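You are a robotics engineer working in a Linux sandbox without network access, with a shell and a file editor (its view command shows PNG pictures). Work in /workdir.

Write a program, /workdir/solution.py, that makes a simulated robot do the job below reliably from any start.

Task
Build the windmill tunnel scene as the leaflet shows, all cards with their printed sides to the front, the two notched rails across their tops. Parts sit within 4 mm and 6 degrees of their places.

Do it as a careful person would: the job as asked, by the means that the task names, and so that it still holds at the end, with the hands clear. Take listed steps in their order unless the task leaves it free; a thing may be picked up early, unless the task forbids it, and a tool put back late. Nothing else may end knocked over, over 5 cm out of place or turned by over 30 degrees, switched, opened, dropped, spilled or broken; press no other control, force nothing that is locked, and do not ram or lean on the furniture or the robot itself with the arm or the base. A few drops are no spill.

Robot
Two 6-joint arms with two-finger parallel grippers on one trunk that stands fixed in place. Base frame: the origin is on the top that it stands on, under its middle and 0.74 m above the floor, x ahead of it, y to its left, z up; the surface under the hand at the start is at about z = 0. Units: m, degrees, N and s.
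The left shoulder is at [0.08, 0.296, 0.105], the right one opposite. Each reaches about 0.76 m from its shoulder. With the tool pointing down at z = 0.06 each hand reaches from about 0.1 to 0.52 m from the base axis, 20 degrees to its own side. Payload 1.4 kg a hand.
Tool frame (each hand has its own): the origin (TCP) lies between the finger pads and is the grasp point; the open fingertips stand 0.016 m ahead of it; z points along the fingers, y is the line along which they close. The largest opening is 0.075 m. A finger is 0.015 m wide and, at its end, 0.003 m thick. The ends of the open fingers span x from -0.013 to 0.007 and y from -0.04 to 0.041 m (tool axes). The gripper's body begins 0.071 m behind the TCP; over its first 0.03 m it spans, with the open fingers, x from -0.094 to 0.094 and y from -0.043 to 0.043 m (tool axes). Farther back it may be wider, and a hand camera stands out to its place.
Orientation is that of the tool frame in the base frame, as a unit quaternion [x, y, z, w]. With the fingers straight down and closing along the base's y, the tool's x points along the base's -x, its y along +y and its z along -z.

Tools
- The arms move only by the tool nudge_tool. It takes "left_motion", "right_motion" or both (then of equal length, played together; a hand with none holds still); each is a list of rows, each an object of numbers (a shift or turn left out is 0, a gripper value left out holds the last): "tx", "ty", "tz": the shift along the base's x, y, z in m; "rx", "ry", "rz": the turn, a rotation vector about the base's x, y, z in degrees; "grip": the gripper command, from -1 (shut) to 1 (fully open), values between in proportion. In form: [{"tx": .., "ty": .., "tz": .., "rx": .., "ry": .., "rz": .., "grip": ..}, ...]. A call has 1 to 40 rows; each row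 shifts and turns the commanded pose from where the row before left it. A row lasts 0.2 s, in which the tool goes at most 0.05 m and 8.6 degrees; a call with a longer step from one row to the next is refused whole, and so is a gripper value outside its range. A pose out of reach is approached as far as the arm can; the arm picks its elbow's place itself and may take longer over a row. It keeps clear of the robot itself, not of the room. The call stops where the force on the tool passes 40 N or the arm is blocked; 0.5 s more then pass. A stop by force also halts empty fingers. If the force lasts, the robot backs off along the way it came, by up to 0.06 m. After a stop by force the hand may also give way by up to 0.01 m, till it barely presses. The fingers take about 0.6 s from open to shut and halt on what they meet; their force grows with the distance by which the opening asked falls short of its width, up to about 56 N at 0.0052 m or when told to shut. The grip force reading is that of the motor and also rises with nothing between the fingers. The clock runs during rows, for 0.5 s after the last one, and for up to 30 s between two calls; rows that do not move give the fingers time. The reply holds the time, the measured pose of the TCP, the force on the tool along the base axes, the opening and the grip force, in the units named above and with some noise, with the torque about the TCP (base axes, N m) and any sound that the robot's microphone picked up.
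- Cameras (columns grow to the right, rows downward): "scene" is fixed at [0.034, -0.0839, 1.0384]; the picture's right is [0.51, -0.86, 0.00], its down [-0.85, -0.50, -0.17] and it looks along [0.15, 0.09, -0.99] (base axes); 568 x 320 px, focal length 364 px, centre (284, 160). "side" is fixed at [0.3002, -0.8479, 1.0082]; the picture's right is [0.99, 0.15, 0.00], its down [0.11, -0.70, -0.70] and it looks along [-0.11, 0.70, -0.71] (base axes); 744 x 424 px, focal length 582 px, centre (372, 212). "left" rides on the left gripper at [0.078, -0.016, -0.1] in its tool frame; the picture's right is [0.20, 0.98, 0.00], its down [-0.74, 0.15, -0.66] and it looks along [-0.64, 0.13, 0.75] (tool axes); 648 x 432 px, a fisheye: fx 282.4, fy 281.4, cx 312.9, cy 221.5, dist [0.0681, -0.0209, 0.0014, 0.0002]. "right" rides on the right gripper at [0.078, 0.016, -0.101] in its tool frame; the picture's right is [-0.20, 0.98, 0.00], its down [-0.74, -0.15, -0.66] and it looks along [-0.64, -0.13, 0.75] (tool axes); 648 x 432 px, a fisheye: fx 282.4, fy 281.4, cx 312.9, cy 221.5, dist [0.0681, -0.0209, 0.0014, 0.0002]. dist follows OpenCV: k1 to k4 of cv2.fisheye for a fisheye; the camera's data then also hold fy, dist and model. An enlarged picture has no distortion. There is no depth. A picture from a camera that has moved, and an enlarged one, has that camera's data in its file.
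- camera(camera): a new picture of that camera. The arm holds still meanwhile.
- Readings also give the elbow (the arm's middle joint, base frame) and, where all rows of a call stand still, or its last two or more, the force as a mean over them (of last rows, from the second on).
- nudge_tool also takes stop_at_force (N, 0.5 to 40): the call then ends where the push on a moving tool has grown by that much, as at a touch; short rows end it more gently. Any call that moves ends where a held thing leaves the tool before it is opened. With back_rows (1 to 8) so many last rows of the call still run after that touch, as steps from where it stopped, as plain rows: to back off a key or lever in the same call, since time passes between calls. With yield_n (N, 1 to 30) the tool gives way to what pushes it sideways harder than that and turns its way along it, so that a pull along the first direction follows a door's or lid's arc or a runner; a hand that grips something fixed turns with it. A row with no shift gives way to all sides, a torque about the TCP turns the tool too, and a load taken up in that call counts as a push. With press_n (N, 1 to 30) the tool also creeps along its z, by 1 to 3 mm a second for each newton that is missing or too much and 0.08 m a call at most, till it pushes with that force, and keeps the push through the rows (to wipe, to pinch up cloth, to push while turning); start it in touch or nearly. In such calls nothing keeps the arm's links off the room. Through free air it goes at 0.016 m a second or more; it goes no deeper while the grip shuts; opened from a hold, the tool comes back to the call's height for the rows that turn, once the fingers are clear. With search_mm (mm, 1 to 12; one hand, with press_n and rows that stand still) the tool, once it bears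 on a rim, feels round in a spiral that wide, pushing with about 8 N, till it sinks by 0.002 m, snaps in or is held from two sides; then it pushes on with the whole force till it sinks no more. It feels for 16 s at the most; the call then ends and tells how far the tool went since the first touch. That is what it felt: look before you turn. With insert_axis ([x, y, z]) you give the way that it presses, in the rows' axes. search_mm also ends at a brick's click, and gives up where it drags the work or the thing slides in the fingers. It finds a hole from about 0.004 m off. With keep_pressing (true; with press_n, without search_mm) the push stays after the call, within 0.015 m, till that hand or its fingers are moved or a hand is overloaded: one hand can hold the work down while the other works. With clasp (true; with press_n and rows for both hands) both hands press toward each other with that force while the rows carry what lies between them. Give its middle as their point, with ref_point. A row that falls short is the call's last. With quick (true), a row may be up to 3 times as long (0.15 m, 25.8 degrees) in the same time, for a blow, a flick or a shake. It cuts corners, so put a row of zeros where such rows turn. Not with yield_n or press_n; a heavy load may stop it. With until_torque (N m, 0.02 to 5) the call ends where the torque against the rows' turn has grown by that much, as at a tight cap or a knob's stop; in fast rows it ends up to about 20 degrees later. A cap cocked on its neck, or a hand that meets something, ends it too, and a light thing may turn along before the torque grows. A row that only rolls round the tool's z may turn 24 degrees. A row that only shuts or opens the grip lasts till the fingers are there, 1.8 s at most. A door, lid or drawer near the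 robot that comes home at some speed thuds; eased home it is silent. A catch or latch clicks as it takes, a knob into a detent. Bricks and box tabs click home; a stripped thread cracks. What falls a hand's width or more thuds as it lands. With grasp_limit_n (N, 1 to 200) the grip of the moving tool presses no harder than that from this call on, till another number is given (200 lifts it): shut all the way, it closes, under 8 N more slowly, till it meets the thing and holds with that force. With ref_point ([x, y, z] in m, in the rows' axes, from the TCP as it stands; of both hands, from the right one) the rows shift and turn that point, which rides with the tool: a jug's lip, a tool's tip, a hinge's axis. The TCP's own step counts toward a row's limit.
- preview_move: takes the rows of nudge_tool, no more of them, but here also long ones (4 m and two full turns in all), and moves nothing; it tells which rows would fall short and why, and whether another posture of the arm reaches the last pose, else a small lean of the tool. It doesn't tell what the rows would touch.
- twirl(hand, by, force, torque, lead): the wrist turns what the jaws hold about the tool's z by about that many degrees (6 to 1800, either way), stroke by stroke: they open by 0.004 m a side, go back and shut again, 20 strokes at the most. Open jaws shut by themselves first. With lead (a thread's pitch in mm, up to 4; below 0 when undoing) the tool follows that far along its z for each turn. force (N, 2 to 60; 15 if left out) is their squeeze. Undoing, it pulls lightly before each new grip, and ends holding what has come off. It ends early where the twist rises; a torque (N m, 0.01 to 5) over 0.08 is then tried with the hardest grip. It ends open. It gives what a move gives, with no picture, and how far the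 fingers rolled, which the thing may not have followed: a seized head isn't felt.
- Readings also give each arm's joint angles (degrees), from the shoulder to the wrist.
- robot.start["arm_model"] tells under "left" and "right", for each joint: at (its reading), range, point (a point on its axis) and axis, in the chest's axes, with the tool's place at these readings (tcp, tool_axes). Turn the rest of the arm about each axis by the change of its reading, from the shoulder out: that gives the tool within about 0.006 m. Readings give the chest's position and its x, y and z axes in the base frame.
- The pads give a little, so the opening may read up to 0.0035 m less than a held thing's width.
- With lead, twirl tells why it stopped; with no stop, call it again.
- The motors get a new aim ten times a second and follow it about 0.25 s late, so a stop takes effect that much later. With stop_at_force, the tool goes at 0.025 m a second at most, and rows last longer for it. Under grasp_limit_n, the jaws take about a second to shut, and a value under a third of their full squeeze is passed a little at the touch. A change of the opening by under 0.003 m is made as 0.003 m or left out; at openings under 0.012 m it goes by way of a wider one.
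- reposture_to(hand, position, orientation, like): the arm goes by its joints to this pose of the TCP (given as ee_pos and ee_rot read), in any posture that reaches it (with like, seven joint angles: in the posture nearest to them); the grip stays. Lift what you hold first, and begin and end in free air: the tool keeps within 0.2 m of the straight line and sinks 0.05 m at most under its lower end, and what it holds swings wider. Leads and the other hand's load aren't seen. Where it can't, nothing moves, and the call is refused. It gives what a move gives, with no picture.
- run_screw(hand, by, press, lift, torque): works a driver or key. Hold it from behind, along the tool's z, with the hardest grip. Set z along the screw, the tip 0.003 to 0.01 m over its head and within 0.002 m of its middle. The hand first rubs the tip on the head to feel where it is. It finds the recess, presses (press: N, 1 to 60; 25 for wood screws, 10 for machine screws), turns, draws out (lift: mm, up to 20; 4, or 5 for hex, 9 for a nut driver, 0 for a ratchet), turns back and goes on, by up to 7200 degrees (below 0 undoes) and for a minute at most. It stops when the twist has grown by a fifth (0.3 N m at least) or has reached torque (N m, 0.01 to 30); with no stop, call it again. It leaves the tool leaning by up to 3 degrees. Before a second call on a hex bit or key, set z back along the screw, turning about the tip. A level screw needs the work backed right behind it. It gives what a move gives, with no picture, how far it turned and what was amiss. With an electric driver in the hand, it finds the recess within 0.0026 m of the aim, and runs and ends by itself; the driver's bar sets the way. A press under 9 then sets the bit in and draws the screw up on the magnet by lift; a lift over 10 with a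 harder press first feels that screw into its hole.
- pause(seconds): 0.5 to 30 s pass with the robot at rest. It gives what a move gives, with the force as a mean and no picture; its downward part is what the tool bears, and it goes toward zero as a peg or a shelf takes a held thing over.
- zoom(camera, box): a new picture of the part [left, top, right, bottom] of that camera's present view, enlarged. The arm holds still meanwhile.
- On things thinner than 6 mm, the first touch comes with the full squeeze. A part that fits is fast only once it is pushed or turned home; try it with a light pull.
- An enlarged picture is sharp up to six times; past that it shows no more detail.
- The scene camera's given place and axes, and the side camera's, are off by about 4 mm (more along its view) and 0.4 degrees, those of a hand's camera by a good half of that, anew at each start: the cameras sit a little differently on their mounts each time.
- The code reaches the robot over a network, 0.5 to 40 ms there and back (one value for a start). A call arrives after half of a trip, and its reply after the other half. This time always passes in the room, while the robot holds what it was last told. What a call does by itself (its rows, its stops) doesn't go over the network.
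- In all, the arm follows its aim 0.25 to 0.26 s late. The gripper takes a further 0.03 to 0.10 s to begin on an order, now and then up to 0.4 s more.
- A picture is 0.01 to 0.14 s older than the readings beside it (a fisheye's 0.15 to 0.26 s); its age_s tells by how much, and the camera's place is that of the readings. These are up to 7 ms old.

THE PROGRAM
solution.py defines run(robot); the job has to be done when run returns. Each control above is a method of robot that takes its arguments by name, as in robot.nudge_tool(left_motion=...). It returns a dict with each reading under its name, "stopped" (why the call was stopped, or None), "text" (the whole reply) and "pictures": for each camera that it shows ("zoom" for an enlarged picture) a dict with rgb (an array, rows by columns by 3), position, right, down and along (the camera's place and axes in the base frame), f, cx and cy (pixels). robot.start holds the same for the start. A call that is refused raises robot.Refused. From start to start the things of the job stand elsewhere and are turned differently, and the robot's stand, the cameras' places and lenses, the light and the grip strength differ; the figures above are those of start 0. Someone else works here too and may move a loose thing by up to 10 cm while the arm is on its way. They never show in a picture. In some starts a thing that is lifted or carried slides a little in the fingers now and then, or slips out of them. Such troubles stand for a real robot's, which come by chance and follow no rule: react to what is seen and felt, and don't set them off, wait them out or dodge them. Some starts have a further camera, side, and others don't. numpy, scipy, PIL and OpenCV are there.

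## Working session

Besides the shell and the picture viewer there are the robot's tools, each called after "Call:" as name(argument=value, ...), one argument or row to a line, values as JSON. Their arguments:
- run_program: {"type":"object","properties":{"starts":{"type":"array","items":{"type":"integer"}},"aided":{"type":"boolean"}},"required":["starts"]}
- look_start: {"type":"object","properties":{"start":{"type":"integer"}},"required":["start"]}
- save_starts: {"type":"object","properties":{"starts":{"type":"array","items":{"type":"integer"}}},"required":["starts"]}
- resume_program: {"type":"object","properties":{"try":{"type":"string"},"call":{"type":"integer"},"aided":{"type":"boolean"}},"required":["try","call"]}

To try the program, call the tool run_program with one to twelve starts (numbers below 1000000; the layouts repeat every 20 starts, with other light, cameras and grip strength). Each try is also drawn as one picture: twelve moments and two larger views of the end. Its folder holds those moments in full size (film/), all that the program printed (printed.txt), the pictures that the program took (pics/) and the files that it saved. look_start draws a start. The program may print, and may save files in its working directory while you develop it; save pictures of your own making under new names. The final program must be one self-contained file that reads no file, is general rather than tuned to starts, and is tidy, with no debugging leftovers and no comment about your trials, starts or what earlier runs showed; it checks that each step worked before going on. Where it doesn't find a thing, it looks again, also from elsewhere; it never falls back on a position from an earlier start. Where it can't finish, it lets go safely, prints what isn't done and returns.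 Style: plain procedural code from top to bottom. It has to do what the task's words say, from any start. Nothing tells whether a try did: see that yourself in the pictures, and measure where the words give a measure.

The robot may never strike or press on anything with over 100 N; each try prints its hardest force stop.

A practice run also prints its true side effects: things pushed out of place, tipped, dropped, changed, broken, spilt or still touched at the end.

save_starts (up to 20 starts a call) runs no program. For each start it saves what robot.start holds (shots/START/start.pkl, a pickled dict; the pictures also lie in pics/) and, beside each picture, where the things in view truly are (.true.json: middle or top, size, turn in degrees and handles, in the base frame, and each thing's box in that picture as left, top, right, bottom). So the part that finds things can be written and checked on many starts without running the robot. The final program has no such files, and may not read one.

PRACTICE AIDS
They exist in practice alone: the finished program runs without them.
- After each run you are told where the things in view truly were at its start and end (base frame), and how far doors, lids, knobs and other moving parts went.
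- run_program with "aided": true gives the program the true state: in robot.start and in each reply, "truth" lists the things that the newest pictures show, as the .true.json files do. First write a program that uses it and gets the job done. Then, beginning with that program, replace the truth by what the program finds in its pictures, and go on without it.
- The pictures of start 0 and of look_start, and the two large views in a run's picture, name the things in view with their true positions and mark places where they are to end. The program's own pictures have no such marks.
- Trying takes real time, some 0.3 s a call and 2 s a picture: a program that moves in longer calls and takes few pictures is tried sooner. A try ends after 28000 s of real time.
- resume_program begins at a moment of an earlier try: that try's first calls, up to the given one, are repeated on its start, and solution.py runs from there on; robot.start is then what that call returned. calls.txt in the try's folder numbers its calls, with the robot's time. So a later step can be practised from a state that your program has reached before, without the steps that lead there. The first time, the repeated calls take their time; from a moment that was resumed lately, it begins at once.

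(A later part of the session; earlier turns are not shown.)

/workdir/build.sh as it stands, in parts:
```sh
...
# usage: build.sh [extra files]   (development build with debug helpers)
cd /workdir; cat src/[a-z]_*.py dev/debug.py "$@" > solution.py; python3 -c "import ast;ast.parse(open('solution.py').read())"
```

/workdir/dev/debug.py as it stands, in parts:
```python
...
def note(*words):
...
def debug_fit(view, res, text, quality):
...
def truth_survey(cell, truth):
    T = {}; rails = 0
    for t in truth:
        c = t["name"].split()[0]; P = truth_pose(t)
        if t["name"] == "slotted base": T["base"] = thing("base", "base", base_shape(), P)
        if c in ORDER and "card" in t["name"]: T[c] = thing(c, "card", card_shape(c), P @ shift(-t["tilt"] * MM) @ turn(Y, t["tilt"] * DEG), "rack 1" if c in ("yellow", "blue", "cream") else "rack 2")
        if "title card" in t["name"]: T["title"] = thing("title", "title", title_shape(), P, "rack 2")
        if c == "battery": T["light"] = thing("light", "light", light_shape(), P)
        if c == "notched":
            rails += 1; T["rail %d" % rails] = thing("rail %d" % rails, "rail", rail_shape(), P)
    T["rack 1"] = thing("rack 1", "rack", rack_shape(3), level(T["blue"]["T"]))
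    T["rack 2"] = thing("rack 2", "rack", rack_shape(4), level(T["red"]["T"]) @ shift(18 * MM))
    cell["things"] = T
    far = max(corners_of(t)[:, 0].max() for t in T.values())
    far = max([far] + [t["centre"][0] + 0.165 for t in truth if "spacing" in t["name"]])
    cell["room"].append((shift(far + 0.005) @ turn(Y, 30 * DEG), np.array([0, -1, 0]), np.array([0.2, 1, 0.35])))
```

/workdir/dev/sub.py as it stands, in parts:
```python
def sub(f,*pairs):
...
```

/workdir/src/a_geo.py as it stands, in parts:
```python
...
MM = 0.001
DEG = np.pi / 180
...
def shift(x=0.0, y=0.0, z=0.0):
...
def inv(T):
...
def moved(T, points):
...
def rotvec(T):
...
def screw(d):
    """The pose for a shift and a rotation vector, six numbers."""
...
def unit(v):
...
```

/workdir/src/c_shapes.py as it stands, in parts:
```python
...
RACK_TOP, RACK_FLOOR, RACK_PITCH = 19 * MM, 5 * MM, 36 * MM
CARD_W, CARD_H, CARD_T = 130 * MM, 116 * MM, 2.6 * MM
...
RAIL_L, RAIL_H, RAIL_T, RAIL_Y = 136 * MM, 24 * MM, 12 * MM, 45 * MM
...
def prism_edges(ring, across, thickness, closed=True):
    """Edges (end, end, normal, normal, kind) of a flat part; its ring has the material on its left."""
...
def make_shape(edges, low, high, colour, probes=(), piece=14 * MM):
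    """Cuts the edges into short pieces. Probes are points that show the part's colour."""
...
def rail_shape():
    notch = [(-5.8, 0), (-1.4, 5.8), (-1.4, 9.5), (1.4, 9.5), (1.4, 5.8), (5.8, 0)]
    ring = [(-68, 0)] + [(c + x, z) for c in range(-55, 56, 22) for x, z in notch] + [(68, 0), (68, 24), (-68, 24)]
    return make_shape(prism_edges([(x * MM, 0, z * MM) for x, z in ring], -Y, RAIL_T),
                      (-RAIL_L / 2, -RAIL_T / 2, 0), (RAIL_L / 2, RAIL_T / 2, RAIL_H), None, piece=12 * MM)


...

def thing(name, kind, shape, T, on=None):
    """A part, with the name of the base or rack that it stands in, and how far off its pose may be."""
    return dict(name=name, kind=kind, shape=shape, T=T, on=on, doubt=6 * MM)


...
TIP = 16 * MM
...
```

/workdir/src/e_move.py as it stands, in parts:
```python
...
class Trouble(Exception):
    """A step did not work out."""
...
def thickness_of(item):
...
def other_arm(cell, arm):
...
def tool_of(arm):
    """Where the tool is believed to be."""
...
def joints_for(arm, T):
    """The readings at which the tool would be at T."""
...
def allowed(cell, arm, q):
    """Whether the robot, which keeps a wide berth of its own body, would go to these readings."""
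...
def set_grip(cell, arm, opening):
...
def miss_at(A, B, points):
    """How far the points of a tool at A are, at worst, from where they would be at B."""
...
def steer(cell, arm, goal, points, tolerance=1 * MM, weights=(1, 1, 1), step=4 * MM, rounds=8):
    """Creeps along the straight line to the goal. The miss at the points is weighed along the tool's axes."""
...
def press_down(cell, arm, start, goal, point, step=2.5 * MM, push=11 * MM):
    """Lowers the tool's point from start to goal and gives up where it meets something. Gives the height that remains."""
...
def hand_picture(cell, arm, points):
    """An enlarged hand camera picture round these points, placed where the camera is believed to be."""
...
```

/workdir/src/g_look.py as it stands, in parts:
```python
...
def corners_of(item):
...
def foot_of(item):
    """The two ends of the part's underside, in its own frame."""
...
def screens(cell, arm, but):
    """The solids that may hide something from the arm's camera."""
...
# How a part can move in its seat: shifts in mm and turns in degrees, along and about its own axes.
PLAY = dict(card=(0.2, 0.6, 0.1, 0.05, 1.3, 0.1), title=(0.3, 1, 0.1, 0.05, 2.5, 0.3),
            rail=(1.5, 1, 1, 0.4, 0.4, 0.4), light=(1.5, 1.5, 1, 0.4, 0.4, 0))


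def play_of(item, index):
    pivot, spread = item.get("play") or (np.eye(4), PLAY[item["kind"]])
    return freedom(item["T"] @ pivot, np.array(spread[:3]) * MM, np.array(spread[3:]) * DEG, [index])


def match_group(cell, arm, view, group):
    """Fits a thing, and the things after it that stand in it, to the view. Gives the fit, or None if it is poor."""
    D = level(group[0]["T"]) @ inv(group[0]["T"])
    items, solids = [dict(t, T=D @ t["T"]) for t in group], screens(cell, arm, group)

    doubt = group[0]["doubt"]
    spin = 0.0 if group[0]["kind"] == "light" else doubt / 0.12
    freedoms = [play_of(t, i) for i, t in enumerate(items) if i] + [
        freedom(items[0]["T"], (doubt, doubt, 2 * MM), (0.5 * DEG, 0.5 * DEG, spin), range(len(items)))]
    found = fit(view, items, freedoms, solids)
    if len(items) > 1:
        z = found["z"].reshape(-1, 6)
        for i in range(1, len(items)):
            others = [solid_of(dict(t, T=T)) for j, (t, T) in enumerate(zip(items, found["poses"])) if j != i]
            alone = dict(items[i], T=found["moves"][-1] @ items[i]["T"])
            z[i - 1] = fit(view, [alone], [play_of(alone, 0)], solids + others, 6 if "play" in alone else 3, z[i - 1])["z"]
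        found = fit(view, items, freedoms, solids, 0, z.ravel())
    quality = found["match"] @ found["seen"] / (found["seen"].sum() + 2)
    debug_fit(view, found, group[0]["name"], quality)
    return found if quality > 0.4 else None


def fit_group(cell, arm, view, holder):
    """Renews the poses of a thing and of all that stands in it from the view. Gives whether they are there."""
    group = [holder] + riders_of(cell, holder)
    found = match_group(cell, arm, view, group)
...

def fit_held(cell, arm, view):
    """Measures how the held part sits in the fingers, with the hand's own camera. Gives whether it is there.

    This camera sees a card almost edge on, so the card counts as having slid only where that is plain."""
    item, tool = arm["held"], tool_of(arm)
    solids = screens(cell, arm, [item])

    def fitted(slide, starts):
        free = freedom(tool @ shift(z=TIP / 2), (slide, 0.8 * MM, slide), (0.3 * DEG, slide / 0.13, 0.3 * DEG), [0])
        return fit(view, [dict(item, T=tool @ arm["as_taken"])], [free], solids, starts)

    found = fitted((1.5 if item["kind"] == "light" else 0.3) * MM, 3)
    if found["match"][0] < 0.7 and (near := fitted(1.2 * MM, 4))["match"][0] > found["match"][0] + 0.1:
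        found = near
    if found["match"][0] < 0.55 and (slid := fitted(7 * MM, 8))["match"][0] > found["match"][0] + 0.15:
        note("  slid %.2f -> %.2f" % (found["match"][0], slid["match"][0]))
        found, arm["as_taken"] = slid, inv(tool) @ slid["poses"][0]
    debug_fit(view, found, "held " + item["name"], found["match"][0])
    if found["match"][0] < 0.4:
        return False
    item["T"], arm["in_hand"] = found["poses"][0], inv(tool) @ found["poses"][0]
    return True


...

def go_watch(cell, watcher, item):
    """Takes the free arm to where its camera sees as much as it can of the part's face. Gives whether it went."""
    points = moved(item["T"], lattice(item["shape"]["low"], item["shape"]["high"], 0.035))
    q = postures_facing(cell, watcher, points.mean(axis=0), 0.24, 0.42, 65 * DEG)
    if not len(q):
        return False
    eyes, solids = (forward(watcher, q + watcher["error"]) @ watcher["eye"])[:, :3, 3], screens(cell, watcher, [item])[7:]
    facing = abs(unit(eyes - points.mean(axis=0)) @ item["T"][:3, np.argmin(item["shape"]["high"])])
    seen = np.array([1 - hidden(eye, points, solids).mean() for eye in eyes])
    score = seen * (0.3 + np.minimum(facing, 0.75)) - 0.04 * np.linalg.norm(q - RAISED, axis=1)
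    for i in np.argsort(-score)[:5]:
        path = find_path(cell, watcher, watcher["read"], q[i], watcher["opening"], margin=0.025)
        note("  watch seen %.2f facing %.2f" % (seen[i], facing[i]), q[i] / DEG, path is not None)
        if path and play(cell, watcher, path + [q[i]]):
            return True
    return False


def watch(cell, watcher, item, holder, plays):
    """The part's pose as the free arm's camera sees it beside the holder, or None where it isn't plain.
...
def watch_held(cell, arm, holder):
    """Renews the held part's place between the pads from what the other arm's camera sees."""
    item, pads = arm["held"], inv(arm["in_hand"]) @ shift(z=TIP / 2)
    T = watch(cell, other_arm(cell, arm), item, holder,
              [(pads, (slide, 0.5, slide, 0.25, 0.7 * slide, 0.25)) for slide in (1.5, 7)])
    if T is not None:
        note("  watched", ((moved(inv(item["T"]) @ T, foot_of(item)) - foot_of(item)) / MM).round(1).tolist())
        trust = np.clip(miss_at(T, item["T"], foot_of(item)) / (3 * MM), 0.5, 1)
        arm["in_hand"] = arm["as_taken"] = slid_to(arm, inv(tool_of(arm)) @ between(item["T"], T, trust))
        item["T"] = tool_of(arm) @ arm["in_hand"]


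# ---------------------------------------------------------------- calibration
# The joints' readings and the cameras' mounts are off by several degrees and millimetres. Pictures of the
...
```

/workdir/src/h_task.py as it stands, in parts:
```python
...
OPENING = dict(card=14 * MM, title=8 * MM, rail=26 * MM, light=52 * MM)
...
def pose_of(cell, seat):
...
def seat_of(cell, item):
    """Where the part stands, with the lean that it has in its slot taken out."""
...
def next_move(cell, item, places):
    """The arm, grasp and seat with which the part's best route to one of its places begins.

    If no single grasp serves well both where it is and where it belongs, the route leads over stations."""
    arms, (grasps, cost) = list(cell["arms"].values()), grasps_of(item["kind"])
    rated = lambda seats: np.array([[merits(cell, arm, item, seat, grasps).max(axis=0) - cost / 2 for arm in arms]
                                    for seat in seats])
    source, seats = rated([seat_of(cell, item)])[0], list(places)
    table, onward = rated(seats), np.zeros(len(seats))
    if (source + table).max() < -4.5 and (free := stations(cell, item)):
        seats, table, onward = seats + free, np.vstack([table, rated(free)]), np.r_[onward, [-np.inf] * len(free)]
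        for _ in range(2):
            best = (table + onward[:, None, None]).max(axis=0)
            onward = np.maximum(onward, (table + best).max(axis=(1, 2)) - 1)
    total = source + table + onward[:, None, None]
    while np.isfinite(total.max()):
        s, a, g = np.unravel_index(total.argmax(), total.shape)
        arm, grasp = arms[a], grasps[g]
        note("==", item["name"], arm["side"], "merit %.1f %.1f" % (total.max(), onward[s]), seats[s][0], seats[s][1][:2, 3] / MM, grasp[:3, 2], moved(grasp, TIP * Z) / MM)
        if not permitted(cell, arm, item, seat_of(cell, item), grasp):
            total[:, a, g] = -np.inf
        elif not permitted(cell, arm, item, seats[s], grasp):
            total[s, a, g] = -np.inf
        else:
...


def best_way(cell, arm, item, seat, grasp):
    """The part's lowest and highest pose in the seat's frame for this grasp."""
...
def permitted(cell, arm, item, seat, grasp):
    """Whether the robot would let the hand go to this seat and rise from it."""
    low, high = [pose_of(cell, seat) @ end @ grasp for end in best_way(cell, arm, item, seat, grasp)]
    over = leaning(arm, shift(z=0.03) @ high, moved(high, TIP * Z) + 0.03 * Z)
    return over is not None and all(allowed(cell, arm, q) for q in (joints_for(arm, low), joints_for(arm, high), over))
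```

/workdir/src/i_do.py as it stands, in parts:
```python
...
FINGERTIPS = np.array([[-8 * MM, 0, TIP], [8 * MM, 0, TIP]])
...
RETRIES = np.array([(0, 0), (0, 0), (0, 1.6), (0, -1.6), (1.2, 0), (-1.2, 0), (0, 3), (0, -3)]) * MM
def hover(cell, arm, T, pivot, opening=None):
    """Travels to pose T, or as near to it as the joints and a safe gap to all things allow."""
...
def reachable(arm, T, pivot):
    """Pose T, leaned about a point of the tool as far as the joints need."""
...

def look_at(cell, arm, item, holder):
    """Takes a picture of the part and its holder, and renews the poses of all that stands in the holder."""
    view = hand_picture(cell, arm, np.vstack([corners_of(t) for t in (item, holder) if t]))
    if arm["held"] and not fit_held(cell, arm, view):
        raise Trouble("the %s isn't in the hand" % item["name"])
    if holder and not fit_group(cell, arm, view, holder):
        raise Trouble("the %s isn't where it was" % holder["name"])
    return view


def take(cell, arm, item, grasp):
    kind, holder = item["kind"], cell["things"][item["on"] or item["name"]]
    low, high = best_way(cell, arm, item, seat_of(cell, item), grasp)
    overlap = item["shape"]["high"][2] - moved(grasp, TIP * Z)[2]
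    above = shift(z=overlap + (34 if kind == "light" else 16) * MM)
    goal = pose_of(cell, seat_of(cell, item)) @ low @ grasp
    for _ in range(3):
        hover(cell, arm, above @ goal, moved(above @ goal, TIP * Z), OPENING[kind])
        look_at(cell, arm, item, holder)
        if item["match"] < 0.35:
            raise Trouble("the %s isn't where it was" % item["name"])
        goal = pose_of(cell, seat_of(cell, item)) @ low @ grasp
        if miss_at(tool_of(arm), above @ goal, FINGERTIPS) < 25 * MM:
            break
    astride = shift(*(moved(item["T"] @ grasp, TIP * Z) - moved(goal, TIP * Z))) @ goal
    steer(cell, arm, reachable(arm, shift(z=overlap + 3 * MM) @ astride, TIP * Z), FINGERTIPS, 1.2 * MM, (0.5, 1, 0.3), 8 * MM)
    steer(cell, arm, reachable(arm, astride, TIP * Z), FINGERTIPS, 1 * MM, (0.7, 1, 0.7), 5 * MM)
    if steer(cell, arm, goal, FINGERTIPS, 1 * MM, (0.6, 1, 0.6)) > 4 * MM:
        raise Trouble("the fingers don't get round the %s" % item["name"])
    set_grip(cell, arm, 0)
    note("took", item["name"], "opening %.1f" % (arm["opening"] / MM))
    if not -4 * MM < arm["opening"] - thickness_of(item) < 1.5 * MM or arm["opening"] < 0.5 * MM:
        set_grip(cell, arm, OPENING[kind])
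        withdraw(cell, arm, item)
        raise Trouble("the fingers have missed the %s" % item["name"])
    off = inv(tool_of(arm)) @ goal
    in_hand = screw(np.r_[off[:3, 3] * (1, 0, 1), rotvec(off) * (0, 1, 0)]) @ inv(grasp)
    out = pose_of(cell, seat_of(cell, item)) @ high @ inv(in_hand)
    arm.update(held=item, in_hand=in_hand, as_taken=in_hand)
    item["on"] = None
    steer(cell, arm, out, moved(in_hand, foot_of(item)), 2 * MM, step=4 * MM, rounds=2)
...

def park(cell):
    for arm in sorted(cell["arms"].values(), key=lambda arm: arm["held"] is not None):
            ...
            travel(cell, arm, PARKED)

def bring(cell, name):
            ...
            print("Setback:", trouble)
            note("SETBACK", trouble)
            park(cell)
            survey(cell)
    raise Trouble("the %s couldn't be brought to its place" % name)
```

```bash
cd /workdir/dev && grep -h "^\[\(6[5-9]\|7[0-3]\)\]" ../runs/017_start26/notes.txt | cut -c1-110; python3 mont.py 2 1 ../runs/017_start26/fit06[78].jpg ../runs/016_start21/fit066.jpg ../runs/017_start30/fit072.jpg
```

```text
[65]   watch seen 0.90 facing 0.78 [ -1.4 -23.2 101.2  82.   44.5 -32.5] True
[66]   look [[-0.8, -0.1, 12.1], [-0.9, 1.6, 9.5]]
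[68]   watched [[-1.0, -0.0, -0.2], [-1.0, -0.0, 1.0]]
[68]   look [[1.7, -0.4, -0.1], [1.7, -1.0, -0.1]]
[69]   look [[0.1, -0.1, -0.8], [0.1, -0.4, -0.6]]
[69]   left 7.4
[70]   look [[-1.6, -0.0, 1.4], [-1.6, 0.5, 1.0]]
[72]   watched [[-1.4, 0.1, 0.5], [-1.4, 0.3, 0.0]]
[72]   look [[-2.2, 0.9, 0.3], [-2.2, 0.9, -0.2]]
[73]   look [[-1.5, 0.4, -0.1], [-1.5, 0.6, -0.2]]
[73]   left -1.1
```

View /workdir/dev/m.png

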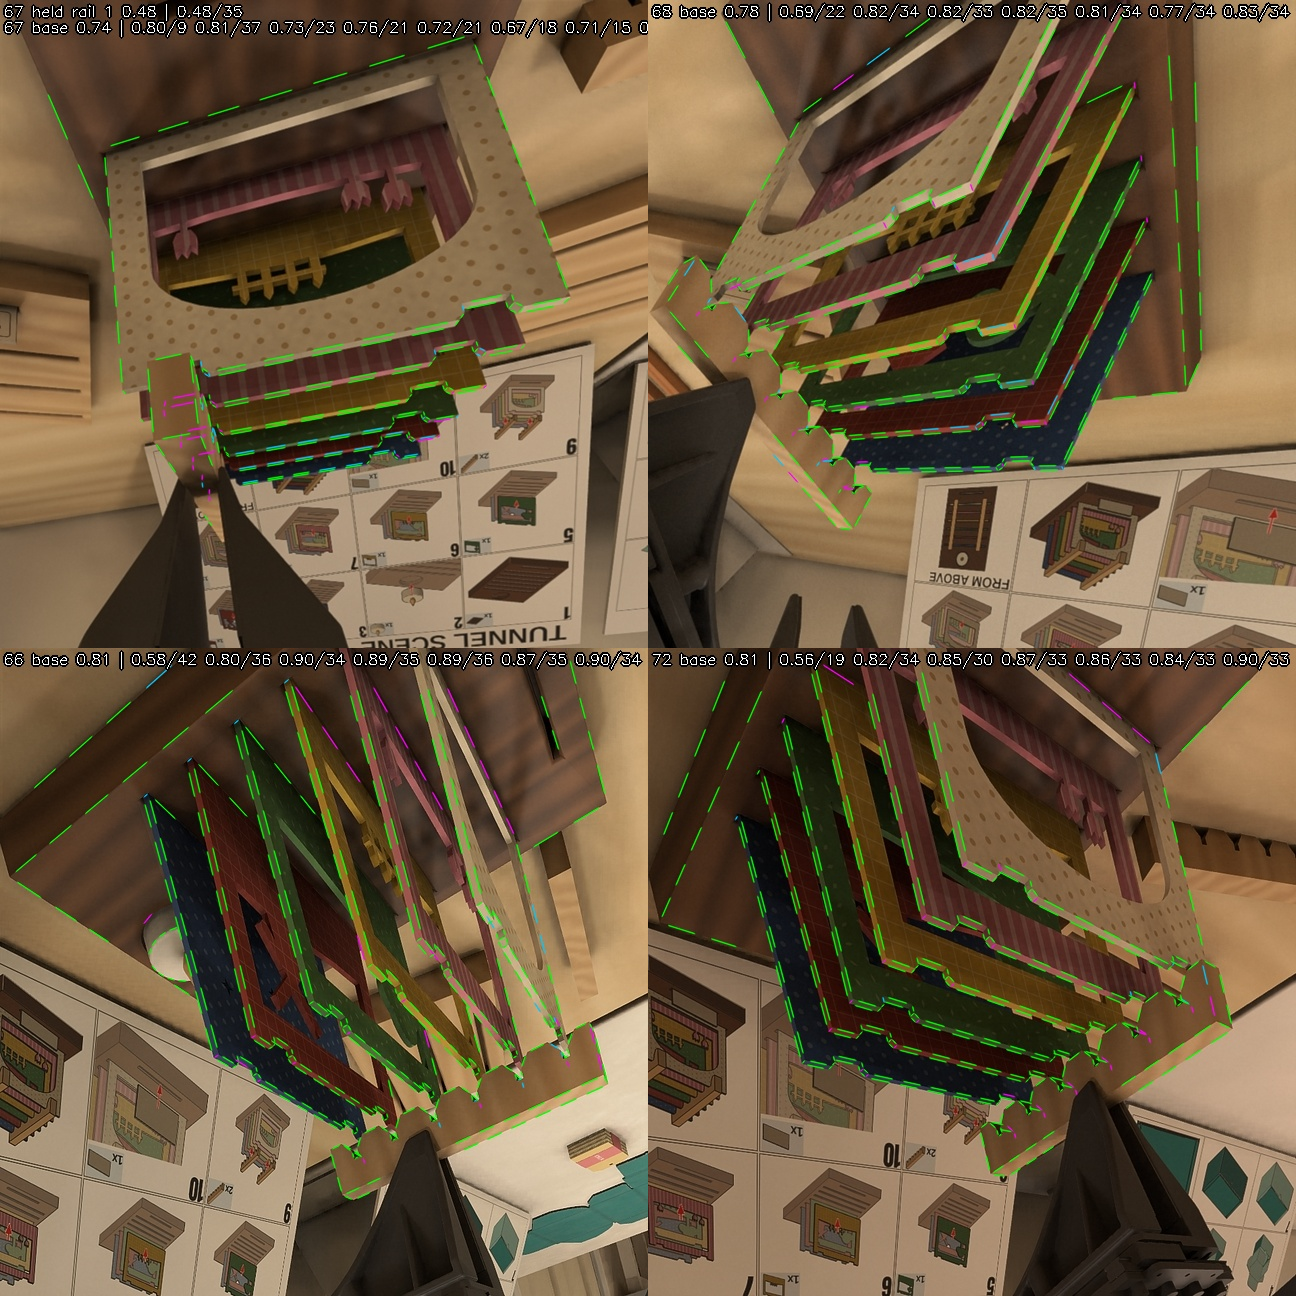

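```bash
cd /workdir && grep -c "watch seen.*True" runs/01[67]*/notes.txt | tr '\n' ' '; grep -h "watch seen" runs/01[67]*/notes.txt | awk '{print $NF}' | sort | uniq -c; grep -h -B1 -A1 "took title" runs/01[67]*/notes.txt | grep watch | cut -c1-50; cd dev; cat > /tmp/p5.py <<'EOF'
from sub import sub
sub('src/c_shapes.py',
('''    return make_shape(prism_edges([(x * MM, 0, z * MM) for x, z in ring], -Y, RAIL_T),
                      (-RAIL_L / 2, -RAIL_T / 2, 0), (RAIL_L / 2, RAIL_T / 2, RAIL_H), None, piece=12 * MM)
''','''    edges = [e for e in prism_edges([(x * MM, 0, z * MM) for x, z in ring], -Y, RAIL_T)
             if e[0][1] == e[1][1] or abs(e[0][0]) > 65 * MM]           # not those that cross inside the notches
    return make_shape(edges, (-RAIL_L / 2, -RAIL_T / 2, 0), (RAIL_L / 2, RAIL_T / 2, RAIL_H), None, piece=12 * MM)
'''),
('''def thing(name, kind, shape, T, on=None):
    """A part, with the name of the base or rack that it stands in, and how far off its pose may be."""
    return dict(name=name, kind=kind, shape=shape, T=T, on=on, doubt=6 * MM)
''','''def thing(name, kind, shape, T, on=None, rest=None):
    """A part, with the base or rack that it stands in, its seat's pose there, and how far off its pose may be."""
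    return dict(name=name, kind=kind, shape=shape, T=T, on=on, rest=rest, doubt=5 * MM, failures=[])
'''))
sub('src/g_look.py',
('''PLAY = dict(card=(0.2, 0.6, 0.1, 0.05, 1.3, 0.1), title=(0.3, 1, 0.1, 0.05, 2.5, 0.3),
            rail=(1.5, 1, 1, 0.4, 0.4, 0.4), light=(1.5, 1.5, 1, 0.4, 0.4, 0))
''','''PLAY = dict(card=(0.2, 0.6, 0.1, 0.05, 0.8, 0.1), title=(0.3, 1, 0.1, 0.05, 2.5, 0.3),
            rail=(1.5, 1, 1, 0.4, 0.4, 0.4), light=(1.5, 1.5, 1, 0.4, 0.4, 0), racked=(0.4, 1, 0.1, 0.05, 2, 0.2))
'''),
('''PLAY[item["kind"]])''','''PLAY[item["kind"] if item["on"] == "base" else "racked"])'''),
('''    items, solids = [dict(t, T=D @ t["T"]) for t in group], screens(cell, arm, group)
''','''    items = [dict(t, T=D @ (group[0]["T"] @ t["rest"] if t["on"] and "play" not in t else t["T"])) for t in group]
    solids = screens(cell, arm, group)
'''),
('''    quality = found["match"] @ found["seen"] / (found["seen"].sum() + 2)
    debug_fit(view, found, group[0]["name"], quality)
    return found if quality > 0.4 else None
''','''    quality = found["match"] @ found["seen"] / (found["seen"].sum() + 2)
    debug_fit(view, found, group[0]["name"], quality)
    if group[0]["kind"] == "base" and any(a["held"] and a["held"]["kind"] == "rail" for a in cell["arms"].values()):
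        # A rail has to meet the cards' tops, so the base counts as standing right under them.
        found["poses"][0] @= shift(np.mean([moved(inv(found["poses"][0]) @ T, CARD_H * Z)[0] - t["rest"][0, 3]
                                            for t, T in zip(group, found["poses"]) if t["kind"] == "card"]))
    return found if quality > 0.5 else None
'''),
('''def fit_held(cell, arm, view):
    """Measures how the held part sits in the fingers, with the hand's own camera. Gives whether it is there.
''','''def fit_held(cell, arm, view, watched):
    """Measures how the held part sits in the fingers, with the hand's own camera.
'''),
('''    if found["match"][0] < 0.7 and (near := fitted(1.2 * MM, 4))["match"][0] > found["match"][0] + 0.1:
        found = near
    if found["match"][0] < 0.55 and (slid := fitted(7 * MM, 8))["match"][0] > found["match"][0] + 0.15:
        note("  slid %.2f -> %.2f" % (found["match"][0], slid["match"][0]))
        found, arm["as_taken"] = slid, inv(tool) @ slid["poses"][0]
    debug_fit(view, found, "held " + item["name"], found["match"][0])
    if found["match"][0] < 0.4:
        return False
    item["T"], arm["in_hand"] = found["poses"][0], inv(tool) @ found["poses"][0]
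    return True
''','''    if found["match"][0] < 0.7 and (near := fitted(1.2 * MM, 4))["match"][0] > found["match"][0] + 0.1:
        found = near
    if not watched and found["match"][0] < 0.65 and (slid := fitted(5 * MM, 8))["match"][0] > found["match"][0] + 0.15:
        note("  slid %.2f -> %.2f" % (found["match"][0], slid["match"][0]))
        found, arm["as_taken"] = slid, inv(tool) @ slid["poses"][0]
    debug_fit(view, found, "held " + item["name"], found["match"][0])
    if found["match"][0] > 0.45:
        item["T"], arm["in_hand"] = found["poses"][0], inv(tool) @ found["poses"][0]
'''),
('''    """Renews the held part's place between the pads from what the other arm's camera sees."""''','''    """Renews the held part's place between the pads from what the other arm's camera sees. Gives whether it could."""'''),
('''        trust = np.clip(miss_at(T, item["T"], foot_of(item)) / (3 * MM), 0.5, 1)
''','''        trust = np.clip(miss_at(T, item["T"], foot_of(item)) / (3 * MM), 1 if item["kind"] == "rail" else 0.5, 1)
'''),
('''        item["T"] = tool_of(arm) @ arm["in_hand"]

''','''        item["T"] = tool_of(arm) @ arm["in_hand"]
    return T is not None

'''),
('''def go_watch(cell, watcher, item):
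    """Takes the free arm to where''','''def go_watch(cell, watcher, item, near=0.24, far=0.42):
    """Takes a free arm to where'''),
("points.mean(axis=0), 0.24, 0.42, 65 * DEG)","points.mean(axis=0), near, far, 65 * DEG)"),
("np.argsort(-score)[:5]","np.argsort(-score)[:12]"))
sub('src/h_task.py',
('''    source, seats = rated([seat_of(cell, item)])[0], list(places)
''','''    source, seats = rated([seat_of(cell, item)])[0], list(places)
    for side, failed in item["failures"]:
        source[list(cell["arms"]).index(side)] -= 2.5 * (abs(grasps - failed)[:, :3, :3].max(axis=(1, 2)) < 0.2)
'''),
('''    """Whether the robot would let the hand go to this seat and rise from it."""''','''    """Whether the robot would let the hand go to this seat, or a little nearer to its body, and rise from it."""'''),
('''    return over is not None and all(allowed(cell, arm, q) for q in (joints_for(arm, low), joints_for(arm, high), over))''',
'''    nearer = [shift(*6 * MM * unit((body - low[:3, 3]) * (1, 1, 0))) @ low for body in (np.zeros(3), arm["point"][0])]
    tests = [np.clip(joints_for(arm, T), *(arm["limits"] + (DEG, -DEG)).T) for T in [high] + nearer]
    return over is not None and all(allowed(cell, arm, q) for q in tests + [over])'''))
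s=open('/workdir/src/i_do.py').read()
s=s[:s.index('def look_at')]+'''def look_at(cell, arm, item, holder):
    """Takes a picture of the part and its holder, and renews the poses of all that stands in the holder."""
    view = hand_picture(cell, arm, np.vstack([corners_of(t) for t in (item, holder) if t]))
    if holder and not fit_group(cell, arm, view, holder):
        raise Trouble("the %s isn't where it was" % holder["name"])
    return view


def take(cell, arm, item, grasp):
    kind, holder = item["kind"], cell["things"][item["on"] or item["name"]]
    if kind == "rail" and go_watch(cell, arm, item, 0.2, 0.27):     # from right above, a rail hardly stands out
        look_at(cell, arm, item, holder)
    low, high = best_way(cell, arm, item, seat_of(cell, item), grasp)
    overlap = item["shape"]["high"][2] - moved(grasp, TIP * Z)[2]
    above = shift(z=overlap + (16 if kind in ("card", "title") else 34) * MM)
    goal = pose_of(cell, seat_of(cell, item)) @ low @ grasp
    for _ in range(3):
        hover(cell, arm, above @ goal, moved(above @ goal, TIP * Z), OPENING[kind])
        look_at(cell, arm, item, holder)
        note("  found", item["name"], "%.2f" % item["match"], (pose_of(cell, seat_of(cell, item)) @ low @ grasp - goal)[:3, 3] / MM)
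        if item["match"] < 0.35:
            raise Trouble("the %s isn't where it was" % item["name"])
        goal = pose_of(cell, seat_of(cell, item)) @ low @ grasp
        if miss_at(tool_of(arm), above @ goal, FINGERTIPS) < 25 * MM:
            break
    astride = shift(*(moved(item["T"] @ grasp, TIP * Z) - moved(goal, TIP * Z))) @ goal
    for rise, tolerance, weights, step in ((overlap + 4 * MM, 1.2, (0.5, 1, 0.3), 8), (0, 1, (0.7, 1, 0.7), 5)):
        aim = reachable(arm, shift(z=rise) @ astride, TIP * Z)
        if steer(cell, arm, aim, FINGERTIPS, tolerance * MM, weights, step * MM) > 3.5 * MM:
            withdraw(cell, arm, item)
            raise Trouble("the fingers don't get round the %s" % item["name"])
    steer(cell, arm, goal, FINGERTIPS, 1 * MM, (0.6, 1, 0.6))
    set_grip(cell, arm, 0)
    note("took", item["name"], "opening %.1f" % (arm["opening"] / MM))
    if not -4 * MM < arm["opening"] - thickness_of(item) < 1.5 * MM or arm["opening"] < 0.5 * MM:
        set_grip(cell, arm, OPENING[kind])
        withdraw(cell, arm, item)
        raise Trouble("the fingers have missed the %s" % item["name"])
    off = inv(tool_of(arm)) @ goal
    in_hand = screw(np.r_[off[:3, 3] * (1, 0, 1), rotvec(off) * (0, 1, 0)]) @ inv(grasp)
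    out = pose_of(cell, seat_of(cell, item)) @ high @ inv(in_hand)
    arm.update(held=item, in_hand=in_hand, as_taken=in_hand)
    item["on"] = None
    steer(cell, arm, out, moved(in_hand, foot_of(item)), 2 * MM, step=4 * MM, rounds=2)


def line_up(cell, arm, seat, high, watcher):
    """Brings the held part, by sight, right over its seat."""
    item, holder, watched = arm["held"], cell["things"].get(seat[0]), bool(watcher)
    for look in range(5):
        view = look_at(cell, arm, item, holder)
        fit_held(cell, arm, view, watched)
        if watcher and look == 0:
            watched = watch_held(cell, arm, holder)
            fit_held(cell, arm, view, watched)
        off = moved(inv(pose_of(cell, seat) @ high) @ item["T"], foot_of(item)) - foot_of(item)
        note("  look", (off / MM).round(1).tolist())
        if look and abs(off[:, :2]).max() < 1.6 * MM and np.ptp(off[:, 2]) < 2.5 * MM:
            break
        steer(cell, arm, pose_of(cell, seat) @ high @ inv(arm["in_hand"]), moved(arm["in_hand"], foot_of(item)),
              0.8 * MM, (0.6, 1, 0.3))


def height_over(cell, watcher, item, seat, spread):
    """How far the part stands above its seat, as the free arm's camera sees it; None where it isn't plain."""
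    T = watch(cell, watcher, item, cell["things"][seat[0]], [(np.eye(4), spread)])
    if T is not None:
        note("  over", ((moved(inv(pose_of(cell, seat)) @ T, foot_of(item)) - foot_of(item)) / MM).round(1).tolist(), rotvec(inv(pose_of(cell, seat)) @ T) / DEG)
        return moved(inv(pose_of(cell, seat)) @ T, foot_of(item))[:, 2].max()


def lower_into(cell, arm, seat, watcher):
    """Lines the held part up and lowers it into its seat; lifts it and tries again where it doesn't go in."""
    item = arm["held"]
    low, high = best_way(cell, arm, item, seat, inv(arm["in_hand"]))
    tool_at = lambda T: pose_of(cell, seat) @ T @ inv(arm["in_hand"])
    enough = 6 * MM if item["kind"] == "light" else max(0.4 * (high[2, 3] - low[2, 3] - 4 * MM), 1.5 * MM)
    for across, along in RETRIES:
        offset = shift(across, along) if item["kind"] != "rail" else shift(along, across)
        line_up(cell, arm, seat, offset @ high, watcher)
        left = press_down(cell, arm, tool_at(offset @ high), tool_at(shift(z=-2 * MM) @ low), arm["in_hand"][:3, 3]) - 2 * MM
        note("  left %.1f" % (left / MM))
        if watcher and item["kind"] == "title":                     # it may have been pushed up between the pads
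            seen = height_over(cell, watcher, item, seat, (0.7, 1.2, 3, 2, 1, 0.5))
            left = max(left, (seen or 0) - low[2, 3] - 0.5 * MM)
        if left < enough:
            return
        steer(cell, arm, tool_at(shift(z=4 * MM) @ high), moved(arm["in_hand"], foot_of(item)), 2 * MM, rounds=3)
    raise Trouble("the %s doesn't go into its place" % item["name"])


def withdraw(cell, arm, item):
    """Draws the open fingers up off the part."""
    rise = max(corners_of(item)[:, 2].max() - moved(tool_of(arm), TIP * Z)[2], 0) + 8 * MM
    steer(cell, arm, reachable(arm, shift(z=rise) @ tool_of(arm), TIP * Z), FINGERTIPS, 3 * MM, step=5 * MM, rounds=2)


def set_down(cell, arm, seat):
    item, watcher = arm["held"], other_arm(cell, arm)
    T = shift(z=11 * MM) @ pose_of(cell, seat) @ best_way(cell, arm, item, seat, inv(arm["in_hand"]))[1]
    hover(cell, arm, T @ inv(arm["in_hand"]), T[:3, 3])
    if not seat[0] or item["kind"] == "light" or not go_watch(cell, watcher, item):
        watcher = None
    lower_into(cell, arm, seat, watcher)
    arm["held"] = None
    set_grip(cell, arm, OPENING[item["kind"]])
    withdraw(cell, arm, item)
    item.update(T=pose_of(cell, seat), on=seat[0], rest=seat[1])
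    look_at(cell, arm, item, cell["things"][seat[0] or item["name"]])
    note("  set", item["name"], "match %.2f" % item["match"], (inv(pose_of(cell, seat)) @ item["T"])[:3, 3] / MM, rotvec(inv(pose_of(cell, seat)) @ item["T"]) / DEG)
    if watcher:
        height_over(cell, watcher, item, seat, (0.7, 1.2, 4, 1.5, 2.5, 0.5))


'''+s[s.index('def park'):]
s=s.replace('''            note("SETBACK", trouble)
''','''            note("SETBACK", trouble)
            if going and "where it was" not in str(trouble):
                item["failures"].append((going[0]["side"], going[1]))
''')
open('/workdir/src/i_do.py','w').write(s)
sub('dev/debug.py',('''    cell["things"] = T
''','''    for t in T.values():
        if t["on"]:
            x = (inv(T[t["on"]]["T"]) @ t["T"])[0, 3]; xs = T[t["on"]]["shape"]["title slots"]
            t["rest"] = shift(xs[abs(xs - x).argmin()], 0, RACK_FLOOR)
    cell["things"] = T
'''))
EOF
PYTHONPATH=. python3 /tmp/p5.py; cd ..; python3 -c "import numpy;print(numpy.__version__)"; ./build.sh dev/aided.py
```

```text
runs/016_start21/notes.txt:8 runs/016_start22/notes.txt:9 runs/016_start24/notes.txt:9 runs/016_start25/notes.txt:9 runs/017_start26/notes.txt:8 runs/017_start27/notes.txt:14 runs/017_start28/notes.txt:9 runs/017_start29/notes.txt:7 runs/017_start30/notes.txt:9 runs/017_start31/notes.txt:6 runs/017_start33/notes.txt:0 runs/017_start37/notes.txt:12     100 True
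[79]   watch seen 0.89 facing 0.75 [ 86.2 -36.3 12
[78]   watch seen 0.89 facing 0.53 [ 77.  -38.9 12
[83]   watch seen 0.89 facing 0.75 [116.5 -30.  13
[116]   watch seen 0.89 facing 0.76 [ 70.1   2.7 1
[123]   watch seen 0.89 facing 0.37 [ 24.7   6.1  
[80]   watch seen 0.89 facing 0.65 [ 67.1 -60.3 12
[86]   watch seen 0.89 facing 0.82 [ 80.5 -45.4 13
[95]   watch seen 0.89 facing 0.60 [  31.7   -6.7 
[104]   watch seen 0.89 facing 0.32 [ 17.9  41.3  
2.3.5
```

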